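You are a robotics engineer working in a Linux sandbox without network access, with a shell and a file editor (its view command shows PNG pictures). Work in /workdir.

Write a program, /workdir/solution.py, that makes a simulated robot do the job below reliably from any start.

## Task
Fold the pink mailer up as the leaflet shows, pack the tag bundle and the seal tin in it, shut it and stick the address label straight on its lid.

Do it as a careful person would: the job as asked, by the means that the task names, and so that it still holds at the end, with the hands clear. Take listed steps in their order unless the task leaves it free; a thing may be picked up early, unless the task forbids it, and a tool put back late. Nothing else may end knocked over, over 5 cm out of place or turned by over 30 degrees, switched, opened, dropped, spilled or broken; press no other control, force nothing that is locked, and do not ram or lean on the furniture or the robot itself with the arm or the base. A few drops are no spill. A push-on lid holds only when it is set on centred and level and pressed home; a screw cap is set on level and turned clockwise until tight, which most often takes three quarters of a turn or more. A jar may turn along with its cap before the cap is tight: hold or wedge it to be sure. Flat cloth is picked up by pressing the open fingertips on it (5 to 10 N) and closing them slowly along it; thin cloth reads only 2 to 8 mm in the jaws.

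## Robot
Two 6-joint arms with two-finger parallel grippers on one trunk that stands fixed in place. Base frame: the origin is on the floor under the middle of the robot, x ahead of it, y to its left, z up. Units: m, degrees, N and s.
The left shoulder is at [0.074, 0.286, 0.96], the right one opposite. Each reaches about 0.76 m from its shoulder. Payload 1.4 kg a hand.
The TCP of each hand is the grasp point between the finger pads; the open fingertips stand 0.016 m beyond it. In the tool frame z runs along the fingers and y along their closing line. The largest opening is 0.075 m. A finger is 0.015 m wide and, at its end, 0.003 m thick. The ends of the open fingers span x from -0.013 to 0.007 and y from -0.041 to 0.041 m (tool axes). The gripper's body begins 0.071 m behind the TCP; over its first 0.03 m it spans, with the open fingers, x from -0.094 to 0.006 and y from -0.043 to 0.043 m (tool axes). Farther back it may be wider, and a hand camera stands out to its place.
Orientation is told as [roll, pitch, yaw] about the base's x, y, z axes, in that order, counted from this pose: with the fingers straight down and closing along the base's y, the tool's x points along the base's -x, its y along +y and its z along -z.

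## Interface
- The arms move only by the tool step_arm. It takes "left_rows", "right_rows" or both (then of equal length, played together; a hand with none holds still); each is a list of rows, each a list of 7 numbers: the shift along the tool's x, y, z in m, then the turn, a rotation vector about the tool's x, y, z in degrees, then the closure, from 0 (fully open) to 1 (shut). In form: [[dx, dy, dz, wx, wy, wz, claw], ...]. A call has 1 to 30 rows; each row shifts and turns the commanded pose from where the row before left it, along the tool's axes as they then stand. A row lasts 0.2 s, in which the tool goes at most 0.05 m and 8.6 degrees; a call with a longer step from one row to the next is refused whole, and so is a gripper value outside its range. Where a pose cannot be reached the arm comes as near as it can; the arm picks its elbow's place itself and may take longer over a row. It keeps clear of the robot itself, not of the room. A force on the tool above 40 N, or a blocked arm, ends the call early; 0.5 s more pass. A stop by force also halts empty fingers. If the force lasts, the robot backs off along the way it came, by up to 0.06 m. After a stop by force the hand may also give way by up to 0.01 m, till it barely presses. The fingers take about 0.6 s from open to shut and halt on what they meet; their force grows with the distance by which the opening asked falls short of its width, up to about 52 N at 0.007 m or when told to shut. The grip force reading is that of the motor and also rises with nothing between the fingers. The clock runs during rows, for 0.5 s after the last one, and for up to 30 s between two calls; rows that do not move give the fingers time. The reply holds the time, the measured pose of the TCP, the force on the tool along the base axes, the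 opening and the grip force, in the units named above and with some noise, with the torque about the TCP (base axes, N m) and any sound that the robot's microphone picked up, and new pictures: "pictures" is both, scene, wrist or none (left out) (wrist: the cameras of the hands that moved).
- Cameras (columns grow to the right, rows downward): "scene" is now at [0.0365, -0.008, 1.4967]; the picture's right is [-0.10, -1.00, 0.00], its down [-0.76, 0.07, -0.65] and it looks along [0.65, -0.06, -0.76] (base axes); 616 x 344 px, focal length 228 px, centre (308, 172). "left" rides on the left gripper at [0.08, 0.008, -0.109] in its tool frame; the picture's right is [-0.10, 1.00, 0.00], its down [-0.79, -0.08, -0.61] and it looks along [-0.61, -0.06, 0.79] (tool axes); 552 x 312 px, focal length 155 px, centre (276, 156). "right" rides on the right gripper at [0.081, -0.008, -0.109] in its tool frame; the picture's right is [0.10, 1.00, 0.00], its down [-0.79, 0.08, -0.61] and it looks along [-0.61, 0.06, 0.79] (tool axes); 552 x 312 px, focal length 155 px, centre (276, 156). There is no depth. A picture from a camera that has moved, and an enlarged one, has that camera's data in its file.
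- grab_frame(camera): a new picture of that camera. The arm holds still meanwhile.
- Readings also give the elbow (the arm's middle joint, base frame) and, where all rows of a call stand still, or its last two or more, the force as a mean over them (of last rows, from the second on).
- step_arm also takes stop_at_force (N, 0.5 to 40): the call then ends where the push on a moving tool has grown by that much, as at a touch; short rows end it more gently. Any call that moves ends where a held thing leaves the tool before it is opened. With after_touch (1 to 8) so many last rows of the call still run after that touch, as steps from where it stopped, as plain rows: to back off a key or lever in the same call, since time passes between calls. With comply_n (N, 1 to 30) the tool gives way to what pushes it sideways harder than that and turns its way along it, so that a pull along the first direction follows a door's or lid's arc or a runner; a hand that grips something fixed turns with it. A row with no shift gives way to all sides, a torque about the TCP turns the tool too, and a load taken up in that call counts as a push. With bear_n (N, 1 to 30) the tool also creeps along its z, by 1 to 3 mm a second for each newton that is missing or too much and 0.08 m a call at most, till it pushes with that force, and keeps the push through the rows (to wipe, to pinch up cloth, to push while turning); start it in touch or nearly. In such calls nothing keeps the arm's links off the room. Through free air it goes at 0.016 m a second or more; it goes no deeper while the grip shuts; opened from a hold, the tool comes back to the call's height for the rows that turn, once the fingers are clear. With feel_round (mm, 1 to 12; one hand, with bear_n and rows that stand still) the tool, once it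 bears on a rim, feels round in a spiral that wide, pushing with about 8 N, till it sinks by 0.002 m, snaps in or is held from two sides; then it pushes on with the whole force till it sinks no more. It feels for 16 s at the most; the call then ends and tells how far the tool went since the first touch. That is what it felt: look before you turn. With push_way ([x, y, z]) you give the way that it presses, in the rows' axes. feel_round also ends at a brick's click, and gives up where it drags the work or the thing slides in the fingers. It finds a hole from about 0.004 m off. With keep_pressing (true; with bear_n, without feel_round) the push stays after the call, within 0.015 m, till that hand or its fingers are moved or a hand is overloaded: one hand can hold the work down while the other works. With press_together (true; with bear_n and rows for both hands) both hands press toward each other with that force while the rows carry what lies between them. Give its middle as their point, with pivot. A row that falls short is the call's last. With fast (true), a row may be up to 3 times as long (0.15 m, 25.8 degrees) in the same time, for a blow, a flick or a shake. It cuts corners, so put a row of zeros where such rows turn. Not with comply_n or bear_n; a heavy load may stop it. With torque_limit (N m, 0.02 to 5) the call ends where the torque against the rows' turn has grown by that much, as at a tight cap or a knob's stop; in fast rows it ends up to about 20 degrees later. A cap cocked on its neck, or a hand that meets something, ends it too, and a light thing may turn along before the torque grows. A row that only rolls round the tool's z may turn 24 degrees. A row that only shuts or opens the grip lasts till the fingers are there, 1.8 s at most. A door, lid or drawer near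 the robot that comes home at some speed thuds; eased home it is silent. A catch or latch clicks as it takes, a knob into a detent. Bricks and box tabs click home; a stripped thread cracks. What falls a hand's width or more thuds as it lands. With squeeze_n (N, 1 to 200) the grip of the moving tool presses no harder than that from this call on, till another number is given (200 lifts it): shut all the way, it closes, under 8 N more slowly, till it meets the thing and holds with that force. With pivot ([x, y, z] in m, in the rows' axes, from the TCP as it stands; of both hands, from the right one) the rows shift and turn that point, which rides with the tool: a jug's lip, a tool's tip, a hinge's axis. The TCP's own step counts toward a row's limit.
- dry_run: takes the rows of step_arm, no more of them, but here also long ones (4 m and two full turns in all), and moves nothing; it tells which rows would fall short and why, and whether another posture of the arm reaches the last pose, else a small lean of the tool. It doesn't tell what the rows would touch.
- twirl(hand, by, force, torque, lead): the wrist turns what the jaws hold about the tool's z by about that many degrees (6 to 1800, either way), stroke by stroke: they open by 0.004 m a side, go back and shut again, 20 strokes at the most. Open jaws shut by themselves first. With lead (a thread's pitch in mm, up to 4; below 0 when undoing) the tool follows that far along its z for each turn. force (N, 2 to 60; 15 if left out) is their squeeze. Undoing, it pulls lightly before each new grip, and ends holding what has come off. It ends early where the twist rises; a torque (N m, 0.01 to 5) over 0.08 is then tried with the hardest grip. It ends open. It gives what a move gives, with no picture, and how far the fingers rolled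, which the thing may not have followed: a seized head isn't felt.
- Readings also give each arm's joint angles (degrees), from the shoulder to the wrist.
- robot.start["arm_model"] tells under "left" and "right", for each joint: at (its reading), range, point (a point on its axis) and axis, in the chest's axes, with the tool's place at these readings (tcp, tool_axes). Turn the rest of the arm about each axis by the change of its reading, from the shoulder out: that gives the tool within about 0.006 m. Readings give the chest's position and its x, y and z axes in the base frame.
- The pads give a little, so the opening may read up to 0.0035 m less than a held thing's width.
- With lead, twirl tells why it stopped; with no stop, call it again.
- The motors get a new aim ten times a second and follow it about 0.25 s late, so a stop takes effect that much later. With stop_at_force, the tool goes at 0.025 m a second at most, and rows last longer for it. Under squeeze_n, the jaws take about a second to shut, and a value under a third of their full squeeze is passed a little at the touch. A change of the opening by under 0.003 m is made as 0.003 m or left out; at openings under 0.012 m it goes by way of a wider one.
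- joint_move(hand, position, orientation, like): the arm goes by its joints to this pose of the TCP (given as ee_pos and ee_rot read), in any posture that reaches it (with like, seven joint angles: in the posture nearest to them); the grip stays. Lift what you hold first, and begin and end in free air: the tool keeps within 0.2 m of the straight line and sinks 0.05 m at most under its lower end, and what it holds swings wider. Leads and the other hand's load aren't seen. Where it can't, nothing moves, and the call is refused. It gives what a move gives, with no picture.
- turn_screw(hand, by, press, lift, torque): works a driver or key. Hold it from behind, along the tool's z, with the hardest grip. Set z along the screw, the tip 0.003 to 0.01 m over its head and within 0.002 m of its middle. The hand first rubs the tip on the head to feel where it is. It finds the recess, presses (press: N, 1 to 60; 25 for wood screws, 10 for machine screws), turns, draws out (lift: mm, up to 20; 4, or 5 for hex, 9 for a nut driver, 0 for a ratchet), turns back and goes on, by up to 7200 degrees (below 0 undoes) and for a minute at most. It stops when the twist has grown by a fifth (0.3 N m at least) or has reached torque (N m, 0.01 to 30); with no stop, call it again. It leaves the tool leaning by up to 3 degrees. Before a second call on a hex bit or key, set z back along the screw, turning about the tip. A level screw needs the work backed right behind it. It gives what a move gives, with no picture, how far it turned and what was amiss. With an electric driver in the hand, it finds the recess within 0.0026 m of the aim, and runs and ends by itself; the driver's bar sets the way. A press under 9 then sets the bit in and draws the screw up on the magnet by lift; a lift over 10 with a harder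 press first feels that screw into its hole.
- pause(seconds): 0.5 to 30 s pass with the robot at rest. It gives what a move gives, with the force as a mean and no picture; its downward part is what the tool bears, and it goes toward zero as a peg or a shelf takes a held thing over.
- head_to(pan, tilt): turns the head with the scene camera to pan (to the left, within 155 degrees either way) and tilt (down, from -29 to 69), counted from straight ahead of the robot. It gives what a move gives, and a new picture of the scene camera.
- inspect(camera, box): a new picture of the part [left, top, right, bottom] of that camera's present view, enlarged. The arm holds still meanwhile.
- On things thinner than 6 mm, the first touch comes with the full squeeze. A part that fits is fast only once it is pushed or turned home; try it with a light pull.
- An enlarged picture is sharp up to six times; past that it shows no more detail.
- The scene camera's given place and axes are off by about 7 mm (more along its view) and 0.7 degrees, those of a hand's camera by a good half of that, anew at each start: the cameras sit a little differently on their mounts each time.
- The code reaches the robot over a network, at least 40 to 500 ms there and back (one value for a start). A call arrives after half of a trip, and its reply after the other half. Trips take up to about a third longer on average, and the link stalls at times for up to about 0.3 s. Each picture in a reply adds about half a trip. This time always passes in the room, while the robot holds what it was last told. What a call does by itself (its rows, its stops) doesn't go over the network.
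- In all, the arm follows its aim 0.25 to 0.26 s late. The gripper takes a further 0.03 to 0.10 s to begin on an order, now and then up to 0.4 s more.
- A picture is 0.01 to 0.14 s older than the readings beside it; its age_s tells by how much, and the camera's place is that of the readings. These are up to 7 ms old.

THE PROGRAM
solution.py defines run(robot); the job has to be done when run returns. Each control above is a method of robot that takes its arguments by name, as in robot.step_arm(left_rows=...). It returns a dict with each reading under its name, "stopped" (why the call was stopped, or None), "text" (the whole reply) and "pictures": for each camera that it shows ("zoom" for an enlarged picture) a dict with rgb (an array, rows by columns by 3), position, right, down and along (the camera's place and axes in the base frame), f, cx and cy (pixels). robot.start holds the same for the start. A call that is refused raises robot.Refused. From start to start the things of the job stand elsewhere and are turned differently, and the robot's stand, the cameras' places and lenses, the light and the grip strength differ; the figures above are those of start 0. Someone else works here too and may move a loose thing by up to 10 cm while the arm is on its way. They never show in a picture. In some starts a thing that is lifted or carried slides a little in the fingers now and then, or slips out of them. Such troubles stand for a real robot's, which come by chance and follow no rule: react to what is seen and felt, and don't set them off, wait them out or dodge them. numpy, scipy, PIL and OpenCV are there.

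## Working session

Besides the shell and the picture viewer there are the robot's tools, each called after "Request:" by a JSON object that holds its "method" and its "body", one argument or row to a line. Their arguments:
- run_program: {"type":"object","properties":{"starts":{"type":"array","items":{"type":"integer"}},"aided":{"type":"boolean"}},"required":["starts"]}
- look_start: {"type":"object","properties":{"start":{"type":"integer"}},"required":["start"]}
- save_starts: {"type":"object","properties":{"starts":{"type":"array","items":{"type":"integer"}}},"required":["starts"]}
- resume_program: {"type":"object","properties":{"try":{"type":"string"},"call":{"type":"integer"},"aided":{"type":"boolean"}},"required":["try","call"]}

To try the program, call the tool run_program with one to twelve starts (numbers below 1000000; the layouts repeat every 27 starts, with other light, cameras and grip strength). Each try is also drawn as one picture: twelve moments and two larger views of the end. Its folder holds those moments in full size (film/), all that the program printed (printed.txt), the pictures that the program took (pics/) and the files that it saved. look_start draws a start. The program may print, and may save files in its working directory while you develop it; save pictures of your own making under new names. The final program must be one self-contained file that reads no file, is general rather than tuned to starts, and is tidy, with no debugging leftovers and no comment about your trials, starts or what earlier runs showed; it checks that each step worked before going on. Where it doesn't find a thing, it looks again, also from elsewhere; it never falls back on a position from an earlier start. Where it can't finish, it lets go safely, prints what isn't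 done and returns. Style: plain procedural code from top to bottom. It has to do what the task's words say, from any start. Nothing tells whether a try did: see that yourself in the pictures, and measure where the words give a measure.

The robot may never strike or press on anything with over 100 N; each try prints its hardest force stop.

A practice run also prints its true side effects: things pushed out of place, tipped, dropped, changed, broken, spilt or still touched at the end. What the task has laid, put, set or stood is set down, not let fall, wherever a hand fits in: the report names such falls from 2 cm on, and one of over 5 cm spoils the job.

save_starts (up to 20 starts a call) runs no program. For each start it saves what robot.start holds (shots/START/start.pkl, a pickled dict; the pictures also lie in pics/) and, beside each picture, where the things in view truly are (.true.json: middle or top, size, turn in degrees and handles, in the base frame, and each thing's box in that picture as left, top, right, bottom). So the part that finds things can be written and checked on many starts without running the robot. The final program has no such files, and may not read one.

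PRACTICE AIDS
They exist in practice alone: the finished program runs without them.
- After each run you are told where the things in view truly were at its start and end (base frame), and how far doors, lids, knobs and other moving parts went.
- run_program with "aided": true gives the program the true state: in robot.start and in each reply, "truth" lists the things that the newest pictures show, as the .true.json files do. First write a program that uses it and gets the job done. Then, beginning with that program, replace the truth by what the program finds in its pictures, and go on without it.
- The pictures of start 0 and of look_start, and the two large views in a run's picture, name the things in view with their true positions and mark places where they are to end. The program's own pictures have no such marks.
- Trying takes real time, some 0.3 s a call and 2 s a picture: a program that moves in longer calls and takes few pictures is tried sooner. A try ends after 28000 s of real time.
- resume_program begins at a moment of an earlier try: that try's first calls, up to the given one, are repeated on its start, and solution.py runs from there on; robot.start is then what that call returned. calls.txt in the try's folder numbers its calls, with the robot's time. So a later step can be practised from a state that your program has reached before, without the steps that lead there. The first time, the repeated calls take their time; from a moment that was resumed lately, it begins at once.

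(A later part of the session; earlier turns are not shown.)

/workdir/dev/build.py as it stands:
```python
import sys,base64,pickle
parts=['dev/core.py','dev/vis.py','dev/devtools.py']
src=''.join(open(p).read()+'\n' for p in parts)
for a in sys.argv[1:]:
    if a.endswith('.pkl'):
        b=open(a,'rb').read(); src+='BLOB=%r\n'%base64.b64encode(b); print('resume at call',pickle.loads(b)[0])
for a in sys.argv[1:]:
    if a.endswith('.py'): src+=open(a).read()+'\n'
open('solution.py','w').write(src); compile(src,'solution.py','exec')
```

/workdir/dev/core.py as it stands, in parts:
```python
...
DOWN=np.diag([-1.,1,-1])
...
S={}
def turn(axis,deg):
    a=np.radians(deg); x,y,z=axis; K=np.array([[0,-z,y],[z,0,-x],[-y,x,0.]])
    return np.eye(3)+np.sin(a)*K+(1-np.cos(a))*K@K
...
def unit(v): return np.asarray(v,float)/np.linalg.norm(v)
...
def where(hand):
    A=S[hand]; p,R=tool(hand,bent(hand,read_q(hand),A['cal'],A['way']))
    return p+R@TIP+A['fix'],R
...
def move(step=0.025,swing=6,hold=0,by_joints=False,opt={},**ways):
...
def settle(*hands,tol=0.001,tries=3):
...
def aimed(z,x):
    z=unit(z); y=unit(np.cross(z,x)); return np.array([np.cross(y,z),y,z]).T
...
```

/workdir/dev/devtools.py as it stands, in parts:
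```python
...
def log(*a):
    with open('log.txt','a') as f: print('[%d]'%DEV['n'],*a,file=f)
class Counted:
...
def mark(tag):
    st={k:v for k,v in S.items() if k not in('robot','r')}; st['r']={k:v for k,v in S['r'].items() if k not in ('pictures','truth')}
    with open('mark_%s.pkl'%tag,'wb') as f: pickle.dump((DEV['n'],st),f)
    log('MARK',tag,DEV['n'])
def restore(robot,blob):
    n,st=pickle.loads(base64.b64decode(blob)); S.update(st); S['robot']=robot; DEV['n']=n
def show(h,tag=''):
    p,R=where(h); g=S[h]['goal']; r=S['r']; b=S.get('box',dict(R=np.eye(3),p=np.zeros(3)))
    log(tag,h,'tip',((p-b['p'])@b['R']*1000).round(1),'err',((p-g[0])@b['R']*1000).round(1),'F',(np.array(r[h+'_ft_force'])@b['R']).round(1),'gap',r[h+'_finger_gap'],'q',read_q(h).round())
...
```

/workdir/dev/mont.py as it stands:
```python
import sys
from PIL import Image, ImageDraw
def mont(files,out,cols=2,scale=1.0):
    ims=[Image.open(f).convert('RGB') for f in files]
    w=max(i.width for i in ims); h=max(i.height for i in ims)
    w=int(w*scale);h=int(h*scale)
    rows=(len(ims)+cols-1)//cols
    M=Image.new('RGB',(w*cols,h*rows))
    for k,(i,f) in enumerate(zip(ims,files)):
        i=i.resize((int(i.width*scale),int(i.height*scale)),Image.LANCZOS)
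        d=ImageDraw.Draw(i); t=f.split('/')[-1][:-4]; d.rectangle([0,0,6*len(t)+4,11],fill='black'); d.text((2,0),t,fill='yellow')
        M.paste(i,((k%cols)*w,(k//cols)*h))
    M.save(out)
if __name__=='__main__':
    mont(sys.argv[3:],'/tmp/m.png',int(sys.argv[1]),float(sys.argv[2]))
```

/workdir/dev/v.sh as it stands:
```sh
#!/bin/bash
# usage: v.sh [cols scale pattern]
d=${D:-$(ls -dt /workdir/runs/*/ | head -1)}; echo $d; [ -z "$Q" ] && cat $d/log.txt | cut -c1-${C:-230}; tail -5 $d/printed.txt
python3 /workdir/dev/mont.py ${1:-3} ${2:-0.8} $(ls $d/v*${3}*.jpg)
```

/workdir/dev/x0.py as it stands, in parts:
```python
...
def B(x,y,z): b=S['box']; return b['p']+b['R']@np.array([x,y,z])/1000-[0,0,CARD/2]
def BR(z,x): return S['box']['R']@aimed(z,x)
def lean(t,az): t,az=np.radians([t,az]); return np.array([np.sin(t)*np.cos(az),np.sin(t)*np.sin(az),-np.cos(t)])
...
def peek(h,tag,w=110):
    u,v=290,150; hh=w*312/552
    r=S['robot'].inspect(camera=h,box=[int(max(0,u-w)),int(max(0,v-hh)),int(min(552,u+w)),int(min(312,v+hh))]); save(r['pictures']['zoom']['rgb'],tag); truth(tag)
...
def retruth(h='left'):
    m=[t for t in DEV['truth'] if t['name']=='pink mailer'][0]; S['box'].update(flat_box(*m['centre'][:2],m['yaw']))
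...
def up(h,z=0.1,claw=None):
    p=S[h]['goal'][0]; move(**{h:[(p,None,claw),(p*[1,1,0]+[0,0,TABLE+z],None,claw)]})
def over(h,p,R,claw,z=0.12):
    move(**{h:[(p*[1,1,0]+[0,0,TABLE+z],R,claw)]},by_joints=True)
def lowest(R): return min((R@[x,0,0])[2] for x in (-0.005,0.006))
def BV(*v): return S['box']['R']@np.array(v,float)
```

View /tmp/m.png

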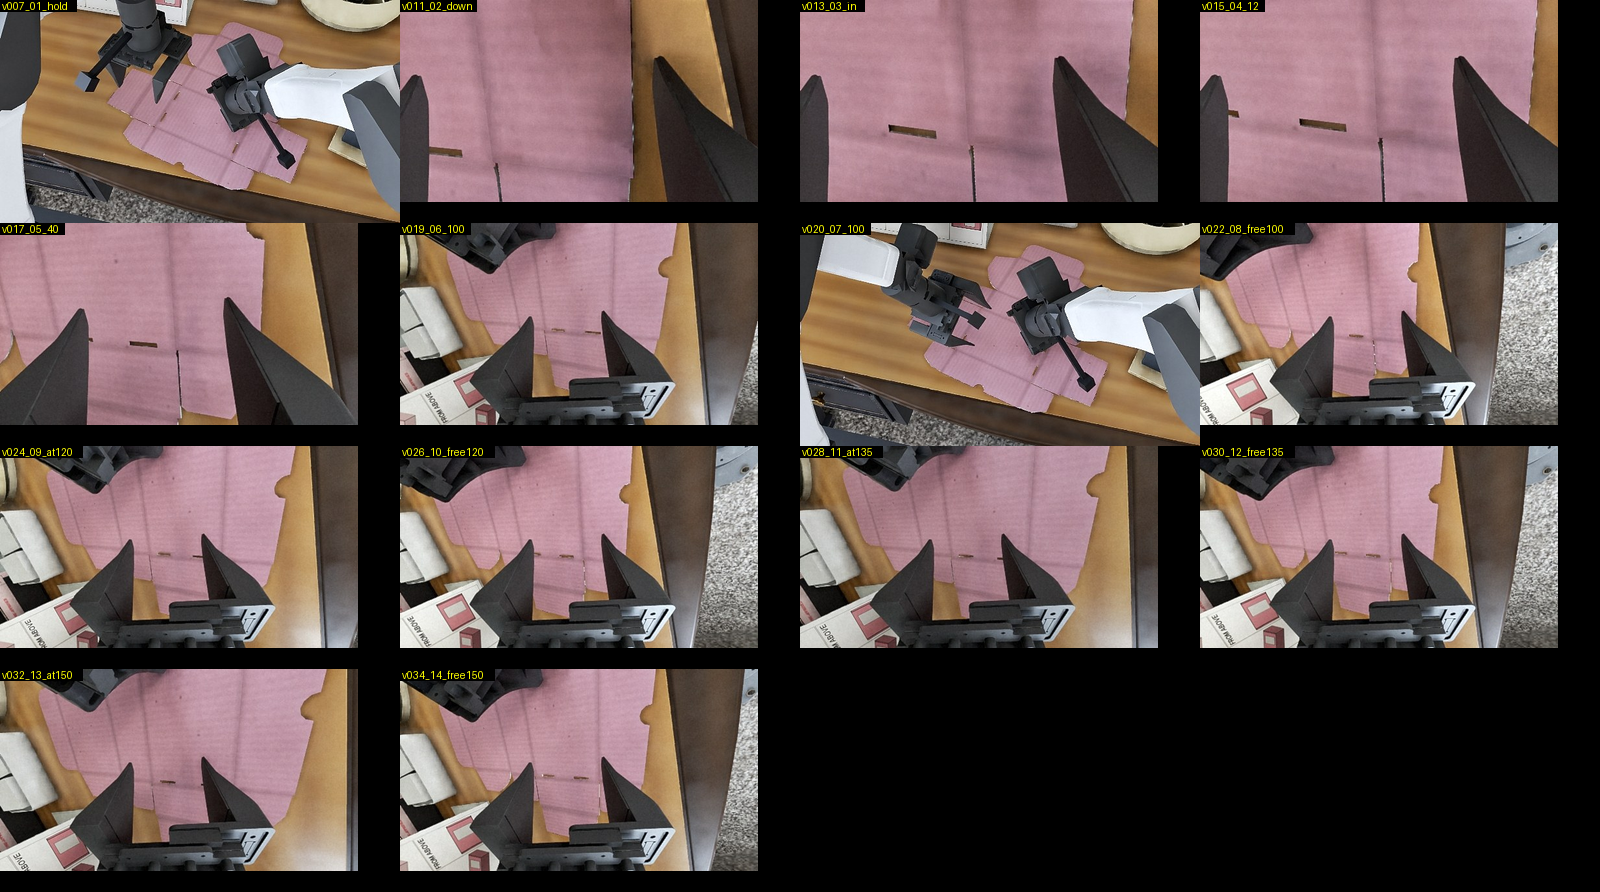

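```bash
cd /workdir; cat > dev/e8.py <<'E'
def prelift(h,edge,out,L,tilt,phi,tag,N=9,sq=None):
    out=BV(*out); along=np.cross(Z,out); x=along*np.sign(along@BV(*tilt[1]))
    R=aimed(-Z*np.cos(np.radians(tilt[0]))-x*np.sin(np.radians(tilt[0])),x)
    o=B(*edge,0)+out*0.005-Z*lowest(R); i=o-out*0.075+Z*CARD
    def P(gap,f,n,dz=0):
        Q=turn(along,-f); i2=o-out*0.066+Z*CARD if gap<0.074 else i
        return (i2+Q@out*gap/2-Z*CARD/2+Z*dz,Q@R,1-gap/0.075,[0,0,-n])
    over(h,P(0.075,0,0)[0],R,0); move(**{h:P(0.075,0,0,0.01)}); settle(h,tries=2)
    move(**{h:[P(0.075,0,0),P(0.075,0,N/2),P(0.075,0,N)]},step=0.004,hold=1); show(h,'down'); peek(h,tag+'down',100)
    move(**{h:[P(0.070,0,N),P(0.066,0,N),P(0.063,0,N)]},hold=2); show(h,'in'); peek(h,tag+'in',100)
    for f0,f1 in ((0,12),(12,phi)):
        move(**{h:[P(0.063-0.006*f/40,f,N*0.7) for f in np.arange(f0+2,f1+1,2)]},hold=2); show(h,f1); peek(h,tag+'%d'%f1,100)
    p,R,c,_=P(0.063-0.006*phi/40,phi,0)
    move(**{h:[(p+Z*0.004,R,0),(p+Z*0.05,R,0)]},step=0.008,hold=1); peek(h,tag+'free',150); retruth(); up(h,0.14)
def run(robot):
    robot=Counted(robot); restore(robot,BLOB); up('left'); up('right',0.15); over('right',np.array([0.3,-0.3,0]),DOWN,1,0.2)
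    prelift('left',(-45,-113.3),(0,-1,0),57,(0,(1,0,0)),36,'F')
    prelift('left',(-205.3,0),(-1,0,0),62,(0,(0,-1,0)),44,'S')
    prelift('left',(-127.4,182),(-1,0,0),49,(25,(0,-1,0)),36,'W'); mark('b')
E
python3 dev/build.py dev/x0.py dev/e8.py runs/013_start0/mark_a.pkl
```

```text
resume at call 9
```

Request:
{"method": "resume_program", "body": {
  "try": "runs/013_start0",
  "call": 9,
  "aided": true
}}

```text
start 0: the program ran to its end; ended at 92 s after 46 calls; force stops 0; side effects: none; picture: runs/014_start0/film.png
truly, at the start (base frame, m): pink mailer middle [0.428, 0.124, 0.751], turned -103.0 degrees; tag bundle middle [0.436, -0.348, 0.768], turned -18.0 degrees; pink mailer inside top [0.432, 0.123, 0.752], turned -103.0 degrees; seal tin middle [0.412, -0.421, 0.767], turned -18.0 degrees; address label middle [0.464, -0.262, 0.834], turned -18.0 degrees; pink mailer right front ear middle [0.322, 0.038, 0.751], turned to -0.0 degrees (shut 90.0, open 0.0); pink mailer front wall middle [0.345, 0.143, 0.751], turned to 0.0 degrees (shut 90.0, open 0.0); pink mailer right outer wall middle [0.401, 0.012, 0.751], turned to -0.0 degrees (shut 90.0, open 0.0); pink mailer right wall top middle [0.394, -0.019, 0.751], turned to 0.0 degrees (shut 90.0, open 0.0); pink mailer right inner wall middle [0.387, -0.049, 0.751], turned to 0.0 degrees (shut 90.0, open 0.0); pink mailer right back ear middle [0.484, -0.001, 0.751], turned to 0.0 degrees (shut 90.0, open 0.0); pink mailer left front ear middle [0.371, 0.248, 0.751], turned to -0.0 degrees (shut 90.0, open 0.0); pink mailer back wall middle [0.511, 0.104, 0.751], turned to -0.0 degrees (shut 90.0, open 0.0); pink mailer left outer wall middle [0.454, 0.236, 0.751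], turned to -0.0 degrees (shut 90.0, open 0.0); pink mailer left wall top middle [0.461, 0.266, 0.751], turned to 0.0 degrees (shut 90.0, open 0.0); label feeder middle [0.476, -0.223, 0.796], turned -18.0 degrees
truly, at the end (base frame, m): pink mailer middle [0.428, 0.122, 0.751], turned -103.0 degrees; tag bundle middle [0.436, -0.348, 0.768], turned -18.0 degrees; pink mailer inside top [0.432, 0.121, 0.752], turned -103.0 degrees; seal tin middle [0.412, -0.421, 0.767], turned -18.0 degrees; address label middle [0.464, -0.262, 0.834], turned -18.0 degrees; pink mailer left lid wing middle [0.617, 0.179, 0.751], turned to 0.3 degrees (shut 90.0, open 0.0); pink mailer left back ear middle [0.534, 0.208, 0.751], turned to 0.0 degrees (shut 90.0, open 0.0); pink mailer lid middle [0.593, 0.083, 0.751], turned to 0.0 degrees (shut 90.0, open 0.0); pink mailer back wall middle [0.511, 0.103, 0.751], turned to -0.0 degrees (shut 90.0, open 0.0); pink mailer tuck flap middle [0.671, 0.064, 0.751], turned to 0.1 degrees (shut 90.0, open 0.0); pink mailer left outer wall middle [0.455, 0.234, 0.751], turned to 0.0 degrees (shut 90.0, open 0.0); pink mailer left wall top middle [0.462, 0.265, 0.751], turned to 0.8 degrees (shut 90.0, open 0.0); pink mailer right lid wing middle [0.571, -0.014, 0.751], turned to 0.0 degrees (shut 90.0, open 0.0); pink mailer left inner wall middle [0.469, 0.295, 0.752], turned to 0.4 degrees (shut 90.0, open 0.0); pink mailer right back ear middle [0.484, -0.002, 0.751], turned to 0.0 degrees (shut 90.0, open 0.0); label feeder middle [0.476, -0.223, 0.796], turned -18.0 degrees
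truly, parts that move: pink mailer right front ear turns from 90 (shut) to 0 (open) degrees: -0 at the start, -0 to -0 on the way, 0 at the end; pink mailer front wall turns from 90 (shut) to 0 (open) degrees: 0 at the start, 0 to 0.4 on the way, 0.4 at the end; pink mailer right outer wall turns from 90 (shut) to 0 (open) degrees: -0 at the start, -0 to -0 on the way, 0 at the end; pink mailer right wall top turns from 90 (shut) to 0 (open) degrees: 0 at the start, 0 to 0 on the way, 0 at the end; pink mailer right inner wall turns from 90 (shut) to 0 (open) degrees: 0 at the start, 0 to 0 on the way, -0 at the end; pink mailer right back ear turns from 90 (shut) to 0 (open) degrees: 0 at the start, 0 to 0 on the way, 0 at the end; pink mailer left front ear turns from 90 (shut) to 0 (open) degrees: -0 at the start, -0 to -0 on the way, 0 at the end; pink mailer back wall turns from 90 (shut) to 0 (open) degrees: -0 at the start, -0 to -0 on the way, -0 at the end
```

```bash
cd /workdir; C=200 dev/v.sh 5 0.55
```

```text
/workdir/runs/014_start0/
[15] down left tip [-46.2 -82.    0. ] err [-1.2 -1.2  0. ] F [ 0.5 -0.7 12.3] gap 0.0747 q [-13.  28.  33.  29.   0. -93.]
[16]    T Fdown 428 124 751 -103 t0 | 
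[17] in left tip [-46.7 -80.2  -0.5] err [-1.7  3.6 -0.5] F [ 0.7 -2.8 10.2] gap 0.0644 q [-13.  27.  34.  27.   1. -93.]
[18]    T Fin 427 124 751 -103 t0 | 
[19] 12 left tip [-45.7 -80.    6. ] err [-0.7  2.3 -0.4] F [-0.3 -4.   7.7] gap 0.0611 q [-13.  36.  19.  47.   0. -93.]
[20]    T F12 428 124 751 -103 t0 | 
[21] 36 left tip [-45.6 -73.7  16.7] err [-0.6  1.9 -0.2] F [ 0.1 -6.1  7.1] gap 0.0577 q [-13.  60. -18.  85.   0. -93.]
[22]    T F36 428 124 751 -103 t0 | 
[22]   !! unreachable left [0.3645 0.1849 0.8177] (array([-12.9476,  54.9926, -21.1952,  92.2025,   0.0308, -89.9576]), np.float64(0.5729465886093537))
[24]    T Ffree 428 124 751 -103 t0 | 
[24]   !! unreachable left [0.3645 0.1849 0.8177] (array([-12.9476,  54.9926, -21.1952,  92.2025,   0.0308, -89.9576]), np.float64(0.5729465886093537))
[24]   !! unreachable left [0.3645 0.1849 0.89  ] (array([-12.9476,  50.2396, -29.3055, 105.0659,   0.0308, -89.9576]), np.float64(0.6828445520100045))
[30] down left tip [-172.1    0.    -1.8] err [ 0.7  0.  -1.8] F [-0.  -2.2  9.8] gap 0.0747 q [ -2.  51. -10.  48.  -1.   9.]
[31]    T Sdown 428 124 751 -103 t0 | 
[32] in left tip [-174.7    0.    -1.8] err [ 1.1  0.  -1.8] F [-0.8 -1.2  8.9] gap 0.0633 q [ -2.  52. -10.  49.  -1.   9.]
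[33]    T Sin 428 123 751 -103 t0 | 
[34] 12 left tip [-173.6    1.1    5.7] err [ 0.6  1.1 -0.7] F [-1.8  2.8  6.2] gap 0.0599 q [-7. 50. -8. 46. 11.  4.]
[35]    T S12 428 122 751 -103 t0 | topL 1
[36] 44 left tip [-163.2    1.3   19.5] err [ 1.4  1.3 -0. ] F [-1.1 -3.3  8.3] gap 0.0562 q [-20.  55. -10.  50.  43. -11.]
[37]    T S44 428 122 751 -103 t0 | topL 1
[39]    T Sfree 428 122 751 -103 t0 | topL 1
[40]   !! unreachable left [0.6267 0.1735 0.87  ] (array([-12.5526,  71.8976, -76.2392,  69.3423,  -0.1891,   0.4055]), np.float64(1.0129939225109077))
[45] down left tip [-95.1 179.8  -0.1] err [-0.2 -2.2 -2.6] F [-0.2  4.6 10.9] gap 0.0747 q [-12.  68. -42.  38.  -1.  -2.]
[46]    T Wdown 428 122 751 -103 t0 | topL 1
[47] in left tip [-96.7 179.8  -0.8] err [ 1.2 -2.2 -3.3] F [-1.3  1.1 11.1] gap 0.064 q [-12.  68. -42.  38.  -2.  -2.]
[48]    T Win 428 123 751 -103 t0 | topL 1
[49] 12 left tip [-95.9 180.1   7.4] err [ 0.4 -1.9 -1.5] F [-0.7 -5.2  7.7] gap 0.0607 q [-16.  68. -43.  40.  12.  -1.]
[50]    T W12 428 122 751 -104 t0 | topL 1
[51] 36 left tip [-88.  180.3  18.4] err [ 1.7 -1.7 -1. ] F [-1.6 -7.9  8.3] gap 0.0573 q [-25.  75. -53.  45.  37.   2.]
[52]    T W36 428 122 751 -103 t0 | topL 1
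[52]   !! unreachable left [0.6255 0.1685 0.8202] (array([-24.3422,  73.6721, -60.5724,  54.0087,  37.2595,   4.7073]), np.float64(0.9628485388696446))
[54]    T Wfree 428 122 751 -103 t0 | topL 1
[54]   !! unreachable left [0.6255 0.1685 0.8202] (array([-24.3422,  73.6721, -60.5724,  54.0087,  37.2595,   4.7073]), np.float64(0.9628485388696446))
[54]   !! unreachable left [0.6255 0.1685 0.89  ] (array([-24.3422,  73.7966, -76.2392,  69.551 ,  37.2595,   4.7073]), np.float64(1.0802454755142923))
[55] MARK b 55
```

View /tmp/m.png

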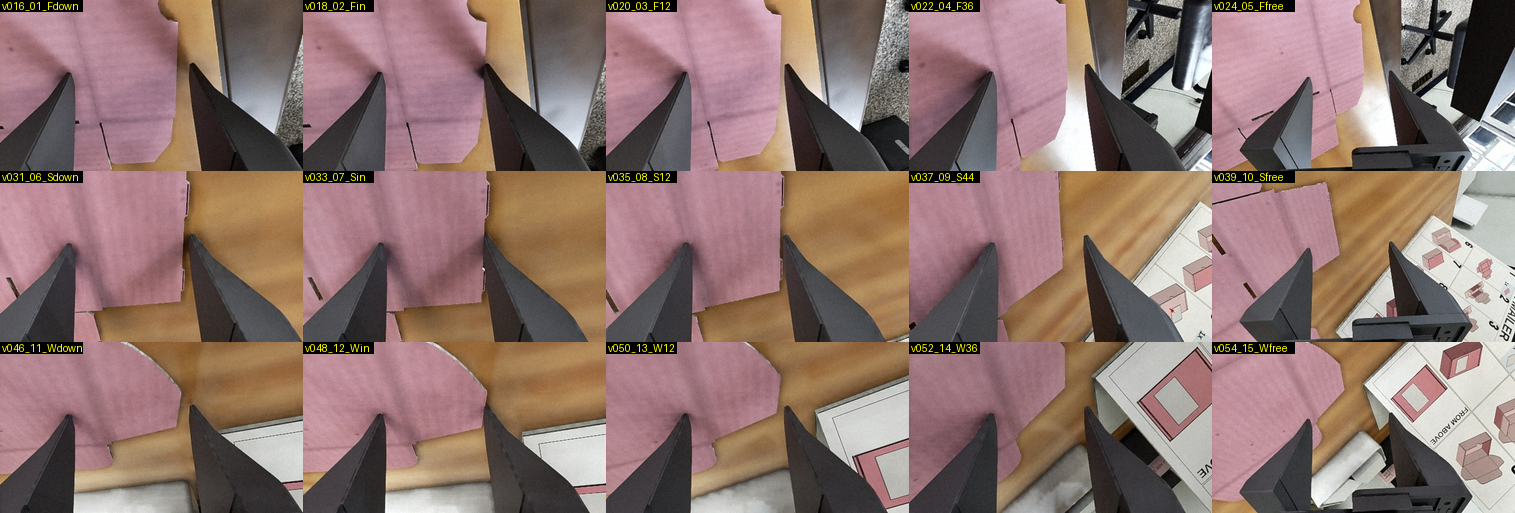

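```bash
cd /workdir; cut -c1-150 runs/010_start0/log.txt; cut -c1-150 runs/009_start0/log.txt | head -20
```

```text
[22]    T free30 433 128 751 -103 t0 | outerL 1
[23] MARK b 23
[24] 45 left tip [-160.1   -2.6   62.9] err [-0.8 -2.6 -5.8] F [-4.1  5.8 -1.8] gap 0.0 q [  6.  54. -26.  71. -24.  18.]
[25]    T at45 433 129 751 -103 t0 | outerL 1
[27]    T free45 433 129 751 -103 t0 | outerL 1
[28] 60 left tip [-140.1   -2.9   79.5] err [-1.6 -2.9 -5.1] F [-2.3  5.4 -1.2] gap 0.0 q [  3.  51. -24.  71. -24.  16.]
[29]    T at60 433 129 751 -103 t0 | outerL 1
[31]    T free60 433 129 751 -103 t0 | outerL 1
[32] 75 left tip [-116.7   -2.4   89.8] err [-2.3 -2.4 -4.7] F [-2.9  6.6  0.2] gap 0.0 q [  0.  49. -22.  71. -24.  12.]
[33]    T at75 433 129 751 -103 t0 | outerL 1
[35]    T free75 433 129 751 -103 t0 | outerL 1
[36] 90 left tip [-91.2  -3.   93.7] err [-2.7 -3.  -4.3] F [-1.2  7.  -0.6] gap 0.0 q [ -3.  47. -20.  69. -24.   9.]
[37]    T at90 433 129 751 -103 t0 | outerL 1
[39]    T free90 433 129 751 -103 t0 | outerL 1
[40] 105 left tip [-66.1  -2.6  89.9] err [-3.4 -2.6 -4.7] F [-1.8  5.3 -1.8] gap 0.0 q [ -6.  45. -17.  65. -25.   5.]
[41]    T at105 433 129 751 -103 t0 | outerL 1
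[43]    T free105 433 129 751 -103 t0 | outerL 1
[44] 120 left tip [-41.4  -2.2  78.2] err [-2.8 -2.2 -6.3] F [-1.2  5.9 -0.4] gap 0.0 q [ -9.  45. -13.  61. -25.   2.]
[45]    T at120 433 129 751 -103 t0 | outerL 1
[47]    T free120 433 129 751 -103 t0 | outerL 1
[49]    T later 434 129 751 -103 t0 | outerL 1
[49] MARK c 49
[19] in10 down left tip [-184.1    1.4    4.5] err [-5.   1.4  5.7] F [ 0.1 -1.   4.2] gap 0.0747 q [  3.  53. -14.  53.  -9.  13.]
[20] in10 in left tip [-173.8    2.5    3.1] err [-19.7   2.5   4.3] F [-4.5  4.7  1.6] gap 0.0747 q [  0.  52. -12.  51.  -7.  11.]
[22] 5 left tip [-168.6    1.6   11.6] err [-14.7   1.6  -4.6] F [-2.3 -0.  -2.3] gap 0.0747 q [  0.  51. -13.  52.  -7.  11.]
[23] 12 left tip [-166.7    1.7   26.4] err [-14.6   1.7  -4.2] F [-3.1  0.8 -1.9] gap 0.0747 q [ -0.  50. -13.  54.  -8.  10.]
[24]    TRUTH in10_12 box [0.431, 0.125, 0.751] -103.0 tilt 0 | Linner 6, Lwall_top 6, Louter 6, Router 0, front 0, back 0, Lfront_ear 0, Lback_ear 0,
[25] 30 left tip [-154.2    1.1   61.9] err [-7.9  1.1 -3.6] F [-3.5  4.7 -2.6] gap 0.0747 q [ -1.  47. -16.  61.  -8.   9.]
[26]    TRUTH in10_30 box [0.431, 0.125, 0.751] -103.0 tilt 0 | Linner 8, Lwall_top 9, Louter 21, Router 0, front 0, back 0, Rfront_ear 0, Rwall_top -
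[28]    TRUTH in10_free box [0.431, 0.125, 0.751] -103.0 tilt 0 | Router 0, front 0, back 0, Rfront_ear 0, Rwall_top -0, Rback_ear 0, Linner -0, Lwall
[33] in22 down left tip [-180.4   -0.7   12.7] err [ 0.8 -0.7  6.4] F [-1.  -0.7  4.3] gap 0.0747 q [  7.  58. -23.  63. -21.  19.]
[34] in22 in left tip [-173.     0.8   11.6] err [-16.7   0.8   5.3] F [-6.6  7.8  3.3] gap 0.0751 q [  5.  56. -19.  59. -18.  16.]
[36] 5 left tip [-169.3    0.9   15.5] err [-13.2   0.9  -8.2] F [-3.9  1.8 -1.5] gap 0.0751 q [  5.  56. -19.  60. -19.  16.]
[37] 12 left tip [-167.6    0.4   30.3] err [-13.4   0.4  -7.8] F [-3.2 -0.7 -2.5] gap 0.0751 q [  4.  54. -20.  62. -19.  16.]
[38]    TRUTH in22_12 box [0.431, 0.125, 0.751] -103.0 tilt 0 | Linner 3, Lwall_top 3, Louter 9, Router 0, front 0, back -0, Rfront_ear 0, Lfront_ear 
[39] 30 left tip [-153.6    1.4   65.6] err [-5.1  1.4 -7.4] F [-0.9 -1.1 -2.7] gap 0.0747 q [  3.  51. -22.  67. -20.  15.]
[40]    TRUTH in22_30 box [0.431, 0.125, 0.751] -103.0 tilt 0 | Linner 9, Lwall_top 10, Louter 21, Router 0, front 0, back 0, Rfront_ear 0, Rwall_top 
[42]    TRUTH in22_free box [0.431, 0.125, 0.751] -103.0 tilt 0 | Router 0, front 0, back 0, Rfront_ear 0, Rwall_top -0, Rback_ear 0, Linner -0, Lwall
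[43]   !! unreachable left [0.4701 0.3065 0.8615] (array([ 11.6702,  62.9914, -49.6805,  92.9807, -31.4144,  29.2804]), np.float64(0.894476982822148))
[45] in35 down left tip [-186.9   -0.4   21.1] err [-1.7 -0.4  7.3] F [-0.9  0.1  4.5] gap 0.0747 q [ 11.  67. -37.  77. -32.  27.]
[46] in35 in left tip [-174.9    2.9   20.4] err [-14.6   2.9   6.7] F [-6.2  5.1  3.2] gap 0.0751 q [ 10.  63. -31.  70. -31.  24.]
[48] 5 left tip [-168.     3.1   25.9] err [-7.8  3.1 -5.3] F [-2.8  1.  -1.7] gap 0.0751 q [  9.  63. -31.  72. -31.  24.]
```

```bash
cd /workdir; cat > dev/e9.py <<'E'
def pinch(h,edge,out,tilt,tag,N=9,sq=None,gaps=(0.062,0.058),df=2,lean0=0):
    out=BV(*out); along=np.cross(Z,out); x=along*np.sign(along@BV(*tilt[1]))
    R=aimed(-Z*np.cos(np.radians(tilt[0]))-x*np.sin(np.radians(tilt[0])),x)
    o=B(*edge,0)+out*0.004-Z*lowest(R)
    def P(gap,f,n,dz=0,claw=None):
        Q=turn(along,-f); i2=o-out*min(0.075,gap+0.005)+Z*CARD
        return (i2+Q@out*gap/2-Z*CARD/2+Z*dz,Q@R,1-gap/0.075 if claw is None else claw,[0,0,-n])
    over(h,P(0.075,0,0)[0],R,0,0.06); move(**{h:P(0.075,0,0,0.01)}); settle(h,tries=2)
    move(**{h:[P(0.075,0,0),P(0.075,0,N/2),P(0.075,0,N)]},step=0.004,hold=1)
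    if sq: move(**{h:[P(0.069,0,N,claw=1)]},hold=4,opt=dict(squeeze_n=sq))
    else: move(**{h:[P(gaps[0],0,N)]},hold=2)
    show(h,tag+' in'); log('grip',S['r'][h+'_grasp_force']); g=S['r'][h+'_finger_gap']
    move(**{h:[P(g,f,N*0.7,claw=1 if sq else 1-gaps[1]/0.075) for f in np.arange(df,12.1,df)]},hold=1); peek(h,tag,80); show(h,tag); log('grip',S['r'][h+'_grasp_force'])
    move(**{h:[P(0.075,12,0,0.02)]},opt=dict(squeeze_n=200)); retruth()
def flick(tag,t,depth,push,x=-45):
    h='left'; R=BR(unit(lean(t,90)/np.cos(np.radians(t))+[0.35,0,0]),X); c=R[:,1]*0.0375*-np.sign(R[:,1]@S['box']['R'][:,1])+Z*lowest(R)
    P=lambda y,z:(B(x,y,z)-c,R,0); arc=lambda a,r:P(-56-r*np.cos(np.radians(a)),57*np.sin(np.radians(a)))
    over(h,P(-118,0)[0],R,0,0.06); move(left=P(-118,10)); settle(h,tries=2); move(left=[P(-118,-depth)],step=0.004,hold=1)
    move(left=[P(-113+push,-depth)],step=0.004,hold=1); log(tag,((where(h)[0]+c-B(x,-113.3,0))@S['box']['R']*1000).round(1))
    move(left=[arc(0,57-push),arc(8,57-push),arc(20,57-push)],step=0.003,hold=1); peek(h,tag,80); move(left=[P(-125,20)]); retruth()
def run(robot):
    robot=Counted(robot); restore(robot,BLOB); up('left')
    for t,d,p in ((22,4,14),(22,8,14),(10,5,14),(32,5,14),(22,5,8),(22,5,20)): flick('t%d_d%d_p%d'%(t,d,p),t,d,p)
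    up('left'); up('right',0.15); over('right',np.array([0.3,-0.3,0]),DOWN,1,0.2)
    a=('left',(-45,-113.3),(0,-1,0))
    pinch(*a,(0,(1,0,0)),'pos'); pinch(*a,(0,(1,0,0)),'posfast',df=6); pinch(*a,(0,(1,0,0)),'sq3',sq=3); pinch(*a,(0,(1,0,0)),'sq6',sq=6,N=14); pinch(*a,(0,(1,0,0)),'sq6fast',sq=6,N=14,df=6); pinch(*a,(-20,(1,0,0)),'tiltsq4',sq=4,N=12)
E
python3 dev/build.py dev/x0.py dev/e9.py runs/013_start0/mark_a.pkl
```

```text
resume at call 9
```

Request:
{"method": "resume_program", "body": {
  "try": "runs/013_start0",
  "call": 9,
  "aided": true
}}

```text
start 0: the program ran to its end; ended at 173 s after 112 calls; force stops 1, the hardest at 40 N; side effects: none; picture: runs/015_start0/film.png
truly, at the start (base frame, m): pink mailer middle [0.428, 0.124, 0.751], turned -103.0 degrees; tag bundle middle [0.436, -0.348, 0.768], turned -18.0 degrees; pink mailer inside top [0.432, 0.123, 0.752], turned -103.0 degrees; seal tin middle [0.412, -0.421, 0.767], turned -18.0 degrees; address label middle [0.464, -0.262, 0.834], turned -18.0 degrees; pink mailer right front ear middle [0.322, 0.038, 0.751], turned to -0.0 degrees (shut 90.0, open 0.0); pink mailer front wall middle [0.345, 0.143, 0.751], turned to 0.0 degrees (shut 90.0, open 0.0); pink mailer right outer wall middle [0.401, 0.012, 0.751], turned to -0.0 degrees (shut 90.0, open 0.0); pink mailer right wall top middle [0.394, -0.019, 0.751], turned to 0.0 degrees (shut 90.0, open 0.0); pink mailer right inner wall middle [0.387, -0.049, 0.751], turned to 0.0 degrees (shut 90.0, open 0.0); pink mailer right back ear middle [0.484, -0.001, 0.751], turned to 0.0 degrees (shut 90.0, open 0.0); pink mailer left front ear middle [0.371, 0.248, 0.751], turned to -0.0 degrees (shut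 90.0, open 0.0); pink mailer back wall middle [0.511, 0.104, 0.751], turned to -0.0 degrees (shut 90.0, open 0.0); pink mailer left outer wall middle [0.454, 0.236, 0.751], turned to -0.0 degrees (shut 90.0, open 0.0); pink mailer left wall top middle [0.461, 0.266, 0.751], turned to 0.0 degrees (shut 90.0, open 0.0); label feeder middle [0.476, -0.223, 0.796], turned -18.0 degrees
truly, at the end (base frame, m): pink mailer middle [0.421, 0.124, 0.751], turned -103.0 degrees; tag bundle middle [0.436, -0.348, 0.768], turned -18.0 degrees; pink mailer inside top [0.425, 0.123, 0.752], turned -103.0 degrees; seal tin middle [0.412, -0.421, 0.767], turned -18.0 degrees; address label middle [0.464, -0.262, 0.834], turned -18.0 degrees; pink mailer front wall middle [0.339, 0.144, 0.751], turned to 0.1 degrees (shut 90.0, open 0.0); pink mailer left front ear middle [0.365, 0.249, 0.752], turned to 1.2 degrees (shut 90.0, open 0.0); pink mailer left outer wall middle [0.448, 0.236, 0.751], turned to 0.0 degrees (shut 90.0, open 0.0); pink mailer left wall top middle [0.455, 0.267, 0.751], turned to -0.0 degrees (shut 90.0, open 0.0); pink mailer left inner wall middle [0.462, 0.297, 0.751], turned to 0.0 degrees (shut 90.0, open 0.0); pink mailer right front ear middle [0.315, 0.038, 0.751], turned to 0.1 degrees (shut 90.0, open 0.0); pink mailer back wall middle [0.504, 0.105, 0.751], turned to -0.0 degrees (shut 90.0, open 0.0); pink mailer left back ear middle [0.527, 0.21, 0.751], turned to 0.0 degrees (shut 90.0, open 0.0); pink mailer right outer wall middle [0.395, 0.012, 0.751], turned to 0.0 degrees (shut 90.0, open 0.0); pink mailer right wall top middle [0.388, -0.018, 0.751], turned to -0.0 degrees (shut 90.0, open 0.0); pink mailer right back ear middle [0.477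, 0.0, 0.751], turned to 0.0 degrees (shut 90.0, open 0.0)
truly, parts that move: pink mailer right front ear turns from 90 (shut) to 0 (open) degrees: -0 at the start, -0 to 0.1 on the way, 0.1 at the end; pink mailer front wall turns from 90 (shut) to 0 (open) degrees: 0 at the start, 0 to 1.3 on the way, 0.1 at the end; pink mailer right outer wall turns from 90 (shut) to 0 (open) degrees: -0 at the start, -0 to -0 on the way, 0 at the end; pink mailer right wall top turns from 90 (shut) to 0 (open) degrees: 0 at the start, 0 to 0 on the way, -0 at the end; pink mailer right inner wall turns from 90 (shut) to 0 (open) degrees: 0 at the start, 0 to 0 on the way, -0 at the end; pink mailer right back ear turns from 90 (shut) to 0 (open) degrees: 0 at the start, 0 to 0 on the way, 0 at the end; pink mailer left front ear turns from 90 (shut) to 0 (open) degrees: -0 at the start, -0 to 1.3 on the way, 1.2 at the end; pink mailer back wall turns from 90 (shut) to 0 (open) degrees: -0 at the start, -0 to -0 on the way, -0 at the end
```

```bash
cd /workdir; C=130 dev/v.sh 6 0.45
```

```text
/workdir/runs/015_start0/
[16] t22_d4_p14 [ 3.4 -1.2 -0.8]
[18]    T t22_d4_p14 428 124 751 -104 t0 | 
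[25] t22_d8_p14 [-1.5 -4.1 -1.5]
[27]    T t22_d8_p14 428 124 751 -104 t0 | 
[34] t10_d5_p14 [-1.8 -1.2 -2. ]
[36]    T t10_d5_p14 429 124 751 -104 t0 | front 1
[43] t32_d5_p14 [-1.  -3.9 -0.7]
[45]    T t32_d5_p14 429 123 751 -104 t0 | front 1
[52] t22_d5_p8 [-4.2 -2.6 -0. ]
[54]    T t22_d5_p8 430 123 751 -104 t0 | front 1
[61] t22_d5_p20 [ 1.8 -0.4 -2.1]
[63]    T t22_d5_p20 431 123 751 -105 t0 | 
[73] pos in left tip [-49.5 -79.6  -0.1] err [-4.5  1.7 -0.1] F [-0.5  3.5  9.5] gap 0.0618 q [-11.  29.  32.  29.   0. -89.]
[73] grip 0.0
[75]    T pos 430 124 751 -105 t0 | 
[75] pos left tip [-50.1 -79.2   5.9] err [-5.1  1.5 -0.5] F [-0.9 -4.9  5.8] gap 0.0577 q [-12.  37.  16.  48.   0. -90.]
[75] grip 0.0
[82] posfast in left tip [-42.5 -78.6  -0. ] err [ 2.5  2.7 -0. ] F [-0.9  0.6  9.5] gap 0.0625 q [-13.  29.  32.  29.   0. -90.]
[82] grip 0.5
[84]    T posfast 431 123 751 -105 t0 | 
[84] posfast left tip [-41.9 -78.5   5.8] err [ 3.1  1.9 -0.7] F [-0.8 -5.2  5.7] gap 0.0585 q [-13.  37.  17.  47.   0. -90.]
[84] grip 0.1
[91] sq3 in left tip [-47.3 -75.2  -0.2] err [-2.3  2.6 -0.2] F [ 0.2 -1.7 10.6] gap 0.0507 q [-12.  30.  30.  30.   0. -90.]
[91] grip 2.6
[93]    T sq3 426 125 751 -104 t0 | 
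[93] sq3 left tip [-49.4 -73.6   2.4] err [-4.4 12.8 -2.9] F [-1.7  0.5  1.3] gap 0.02 q [-13.  37.  18.  45.   1. -91.]
[93] grip 0.1
[100] sq6 in left tip [-47.2 -75.9  -0.8] err [-2.2  1.9 -0.8] F [-0.3 -3.1 14.6] gap 0.0607 q [-12.  29.  32.  29.   0. -91.]
[100] grip 4.5
[102]    T sq6 423 126 751 -104 t0 | fearL 1
[102] sq6 left tip [-48.8 -68.7   3.3] err [-3.8 12.6 -3. ] F [-1.   2.9  7.4] gap 0.0374 q [-12.  36.  18.  45.   0. -91.]
[102] grip 0.0
[108]   !! stop stopped in row 5 (left hand): the force on the tool passed its limit at 40 N (the readings are from after the stop
[109] sq6fast in left tip [-46.  -75.4   3.7] err [-1.   2.4  3.7] F [ 0.9 -6.4  0.6] gap 0.0536 q [-13.  27.  33.  29.   0. -91.]
[109] grip 0.0
[111]    T sq6fast 423 125 751 -103 t0 | fearL 1
[111] sq6fast left tip [-40.8 -58.2  17.3] err [ 4.2 26.7 11.7] F [-1.2 -6.   2.7] gap 0.0266 q [-13.  34.  19.  44.  -1. -91.]
[111] grip 0.1
[118] tiltsq4 in left tip [-44.8 -77.3   0.5] err [ 0.2  0.5 -1.2] F [ 0.4 -3.2 11.8] gap 0.064 q [ -2.  34.  32.  29. -19. -81.]
[118] grip 2.5
[120]    T tiltsq4 420 127 751 -103 t0 | fearL 1
[120] tiltsq4 left tip [-47.1 -71.2   5.2] err [-2.1  8.4 -3.1] F [-1.9 -2.5  7.2] gap 0.0437 q [ -4.  40.  18.  45. -17. -82.]
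[120] grip 0.1
```

```bash
cd /workdir; ls runs/015_start0/film; python3 dev/mont.py 2 1.0 runs/015_start0/film/$(ls runs/015_start0/film | sed -n 3p) runs/015_start0/film/$(ls runs/015_start0/film | tail -1) runs/012_start0/v022_05_in.jpg runs/012_start0/v014_03_hold.jpg
```

```text
00_19s.png
01_30s.png
02_42s.png
03_60s.png
04_72s.png
05_84s.png
06_97s.png
07_110s.png
08_122s.png
09_144s.png
10_161s.png
11_173s.png
```

View /tmp/m.png

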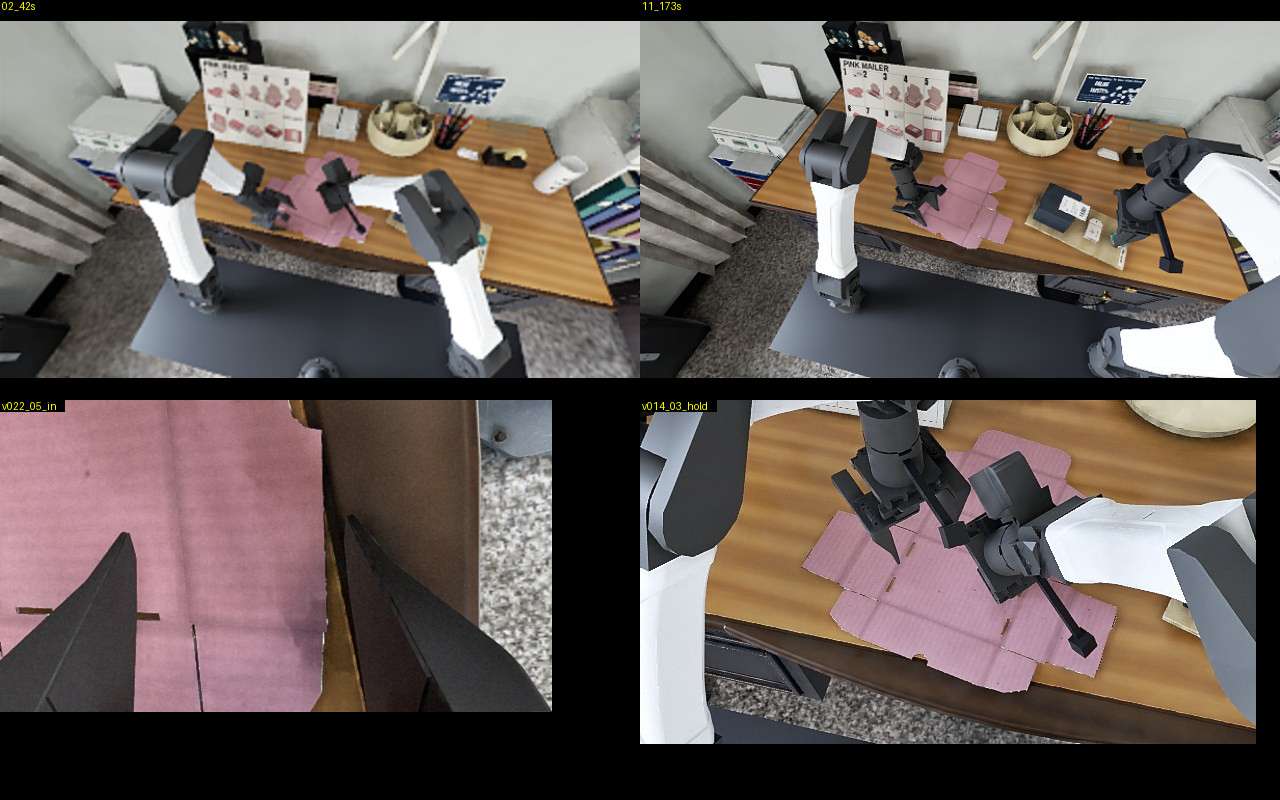

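```bash
cd /workdir; cat > dev/e10.py <<'E'
def run(robot):
    robot=Counted(robot); restore(robot,BLOB); up('left'); up('right',0.15); over('right',np.array([0.3,-0.3,0]),DOWN,1,0.2)
    h='left'; R=aimed(-Z,-Y)
    for y in (0.13,0.3):
      for x in np.arange(0.325,0.245,-0.012):
        p=np.array([x,y if y<0.2 else y,0.75]); p[0]+=0.02*(y>0.2)
        move(left=[(p+0.012*Z,R,1)]); settle(h,tries=1); move(left=[(p-0.03*Z,R,1)],step=0.008,hold=1); log((where(h)[0]*1000).round(1),S['r']['left_ft_force'])
        if abs(x-0.289)<0.002: peek(h,'p',150)
        move(left=[(p+0.012*Z,R,1)])
    move(left=[(np.array([0.33,0.1,0.78]),aimed([0,-0.75,-0.66],[0,-1,1]),0)],by_joints=True); peek(h,'side',276)
    move(left=[(np.array([0.25,0.2,0.80]),aimed([0.5,-0.3,-0.8],[-1,0,0]),0)],by_joints=True); peek(h,'front',276)
E
python3 dev/build.py dev/x0.py dev/e10.py runs/013_start0/mark_a.pkl
```

```text
resume at call 9
```

Request:
{"method": "resume_program", "body": {
  "try": "runs/013_start0",
  "call": 9
}}

```text
start 0: the program ran to its end; ended at 110 s after 65 calls; force stops 2, the hardest at 41 N; side effects: none; picture: runs/016_start0/film.png
truly, at the start (base frame, m): pink mailer middle [0.428, 0.124, 0.751], turned -103.0 degrees; tag bundle middle [0.436, -0.348, 0.768], turned -18.0 degrees; pink mailer inside top [0.432, 0.123, 0.752], turned -103.0 degrees; seal tin middle [0.412, -0.421, 0.767], turned -18.0 degrees; address label middle [0.464, -0.262, 0.834], turned -18.0 degrees; pink mailer right front ear middle [0.322, 0.038, 0.751], turned to -0.0 degrees (shut 90.0, open 0.0); pink mailer front wall middle [0.345, 0.143, 0.751], turned to 0.0 degrees (shut 90.0, open 0.0); pink mailer right outer wall middle [0.401, 0.012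, 0.751], turned to -0.0 degrees (shut 90.0, open 0.0); pink mailer right wall top middle [0.394, -0.019, 0.751], turned to 0.0 degrees (shut 90.0, open 0.0); pink mailer right inner wall middle [0.387, -0.049, 0.751], turned to 0.0 degrees (shut 90.0, open 0.0); pink mailer right back ear middle [0.484, -0.001, 0.751], turned to 0.0 degrees (shut 90.0, open 0.0); pink mailer left front ear middle [0.371, 0.248, 0.751], turned to -0.0 degrees (shut 90.0, open 0.0); pink mailer back wall middle [0.511, 0.104, 0.751], turned to -0.0 degrees (shut 90.0, open 0.0); pink mailer left outer wall middle [0.454, 0.236, 0.751], turned to -0.0 degrees (shut 90.0, open 0.0); pink mailer left wall top middle [0.461, 0.266, 0.751], turned to 0.0 degrees (shut 90.0, open 0.0); label feeder middle [0.476, -0.223, 0.796], turned -18.0 degrees
truly, at the end (base frame, m): pink mailer middle [0.428, 0.124, 0.751], turned -103.0 degrees; tag bundle middle [0.436, -0.348, 0.768], turned -18.0 degrees; pink mailer inside top [0.432, 0.123, 0.752], turned -103.0 degrees; seal tin middle [0.412, -0.421, 0.767], turned -18.0 degrees; address label middle [0.464, -0.262, 0.834], turned -18.0 degrees; pink mailer front wall middle [0.346, 0.144, 0.751], turned to -0.5 degrees (shut 90.0, open 0.0); pink mailer left front ear middle [0.371, 0.248, 0.751], turned to 0.0 degrees (shut 90.0, open 0.0); pink mailer right front ear middle [0.322, 0.038, 0.751], turned to 0.0 degrees (shut 90.0, open 0.0); pink mailer left outer wall middle [0.454, 0.236, 0.751], turned to 0.0 degrees (shut 90.0, open 0.0); pink mailer left wall top middle [0.461, 0.267, 0.751], turned to -0.0 degrees (shut 90.0, open 0.0); pink mailer left inner wall middle [0.468, 0.297, 0.751], turned to -0.0 degrees (shut 90.0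, open 0.0); pink mailer right outer wall middle [0.402, 0.012, 0.751], turned to 0.0 degrees (shut 90.0, open 0.0); label feeder middle [0.476, -0.223, 0.796], turned -18.0 degrees; swap goods board middle [0.45, -0.305, 0.754], turned -18.0 degrees; pink mailer right wall top middle [0.394, -0.018, 0.751], turned to -0.0 degrees (shut 90.0, open 0.0); pink mailer back wall middle [0.511, 0.105, 0.751], turned to 0.0 degrees (shut 90.0, open 0.0)
truly, parts that move: pink mailer right front ear turns from 90 (shut) to 0 (open) degrees: -0 at the start, -0 to -0 on the way, 0 at the end; pink mailer front wall turns from 90 (shut) to 0 (open) degrees: 0 at the start, -0.5 to 0 on the way, -0.5 at the end; pink mailer right outer wall turns from 90 (shut) to 0 (open) degrees: -0 at the start, -0 to -0 on the way, 0 at the end; pink mailer right wall top turns from 90 (shut) to 0 (open) degrees: 0 at the start, 0 to 0 on the way, -0 at the end; pink mailer right inner wall turns from 90 (shut) to 0 (open) degrees: 0 at the start, 0 to 0 on the way, -0 at the end; pink mailer right back ear turns from 90 (shut) to 0 (open) degrees: 0 at the start, 0 to 0 on the way, 0 at the end; pink mailer left front ear turns from 90 (shut) to 0 (open) degrees: -0 at the start, -0 to -0 on the way, 0 at the end; pink mailer back wall turns from 90 (shut) to 0 (open) degrees: -0 at the start, -0 to -0 on the way, 0 at the end
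```

```bash
cd /workdir; C=130 dev/v.sh 2 1.2
```

```text
/workdir/runs/016_start0/
[15] [323.9 128.9 747.2] [-7.2, 7.3, 31.2]
[19] [311.  130.3 747.2] [-6.6, 7.7, 31.9]
[20]   !! unreachable left [0.301 0.13  0.762] (array([ -27.5829,   19.2568,   43.6988,   27.0445,    0.    , -117.5829]), np.floa
[22]   !! unreachable left [0.301 0.13  0.72 ] (array([ -27.5829,   27.8743,   45.2668,   16.8589,    0.    , -117.5829]), np.floa
[23] [293.4 129.2 745.5] [-5.5, 7.9, 32.1]
[23]   !! unreachable left [0.301 0.13  0.762] (array([ -27.5829,   19.2568,   43.6988,   27.0445,    0.    , -117.5829]), np.floa
[24]   !! unreachable left [0.289 0.13  0.762] (array([ -28.8012,   17.5178,   46.3242,   26.158 ,    0.    , -118.8012]), np.floa
[26]   !! unreachable left [0.289 0.13  0.72 ] (array([ -28.8012,   26.5096,   47.9383,   15.5521,    0.    , -118.8012]), np.floa
[27]   !! stop stopped in row 4 (left hand): the force on the tool passed its limit at 40 N (the readings are from after the stop)
[27] [285.7 129.8 750.2] [0.0, -1.4, -0.2]
[28]    T p 
[28]   !! unreachable left [0.289 0.13  0.762] (array([ -28.8012,   17.5178,   46.3242,   26.158 ,    0.    , -118.8012]), np.floa
[29]   !! unreachable left [0.277 0.13  0.762] (array([ -30.1216,   15.7807,   48.8801,   25.3393,    0.    , -120.1216]), np.floa
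[31]   !! unreachable left [0.277 0.13  0.72 ] (array([ -30.1216,   25.1732,   50.5452,   14.2816,    0.    , -120.1216]), np.floa
[32] [271.7 126.8 749.1] [-3.3, 5.6, 24.5]
[32]   !! unreachable left [0.277 0.13  0.762] (array([ -30.1216,   15.7807,   48.8801,   25.3393,    0.    , -120.1216]), np.floa
[33]   !! unreachable left [0.265 0.13  0.762] (array([ -31.556 ,   14.0433,   51.3654,   24.5913,    0.    , -121.556 ]), np.floa
[35]   !! unreachable left [0.265 0.13  0.72 ] (array([ -31.556,   23.865,   53.087,   13.048,    0.   , -121.556]), np.float64(-0
[36] [254.5 130.8 746.3] [-2.9, 5.5, 34.0]
[36]   !! unreachable left [0.265 0.13  0.762] (array([ -31.556 ,   14.0433,   51.3654,   24.5913,    0.    , -121.556 ]), np.floa
[37]   !! unreachable left [0.253 0.13  0.762] (array([ -33.1177,   12.3039,   53.7785,   23.9177,    0.    , -123.1177]), np.floa
[39]   !! unreachable left [0.253 0.13  0.72 ] (array([ -33.1177,   22.5855,   55.5621,   11.8524,    0.    , -123.1177]), np.floa
[40] [236.9 131.8 724.6] [0.0, 0.5, 2.7]
[40]   !! unreachable left [0.253 0.13  0.762] (array([ -33.1177,   12.3039,   53.7785,   23.9177,    0.    , -123.1177]), np.floa
[44] [343.4 297.2 745.4] [-7.0, 3.7, 28.7]
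[48] [329.9 298.  746.4] [-3.3, 2.2, 30.2]
[52] [316.3 300.3 745.5] [-5.2, 2.7, 34.0]
[56] [303.4 300.5 745.8] [-6.2, 3.6, 34.0]
[57]    T p 
[61] [292.4 300.3 745.7] [-5.4, 4.0, 37.1]
[65]   !! stop stopped in row 7 (left hand): the force on the tool passed its limit at 41 N (the readings are from after the stop)
[65] [276.9 299.4 749.3] [-0.6, 1.0, 5.5]
[69] [262.8 298.6 748.7] [-3.9, 3.1, 24.9]
[72]    T side 
[74]    T front 
```

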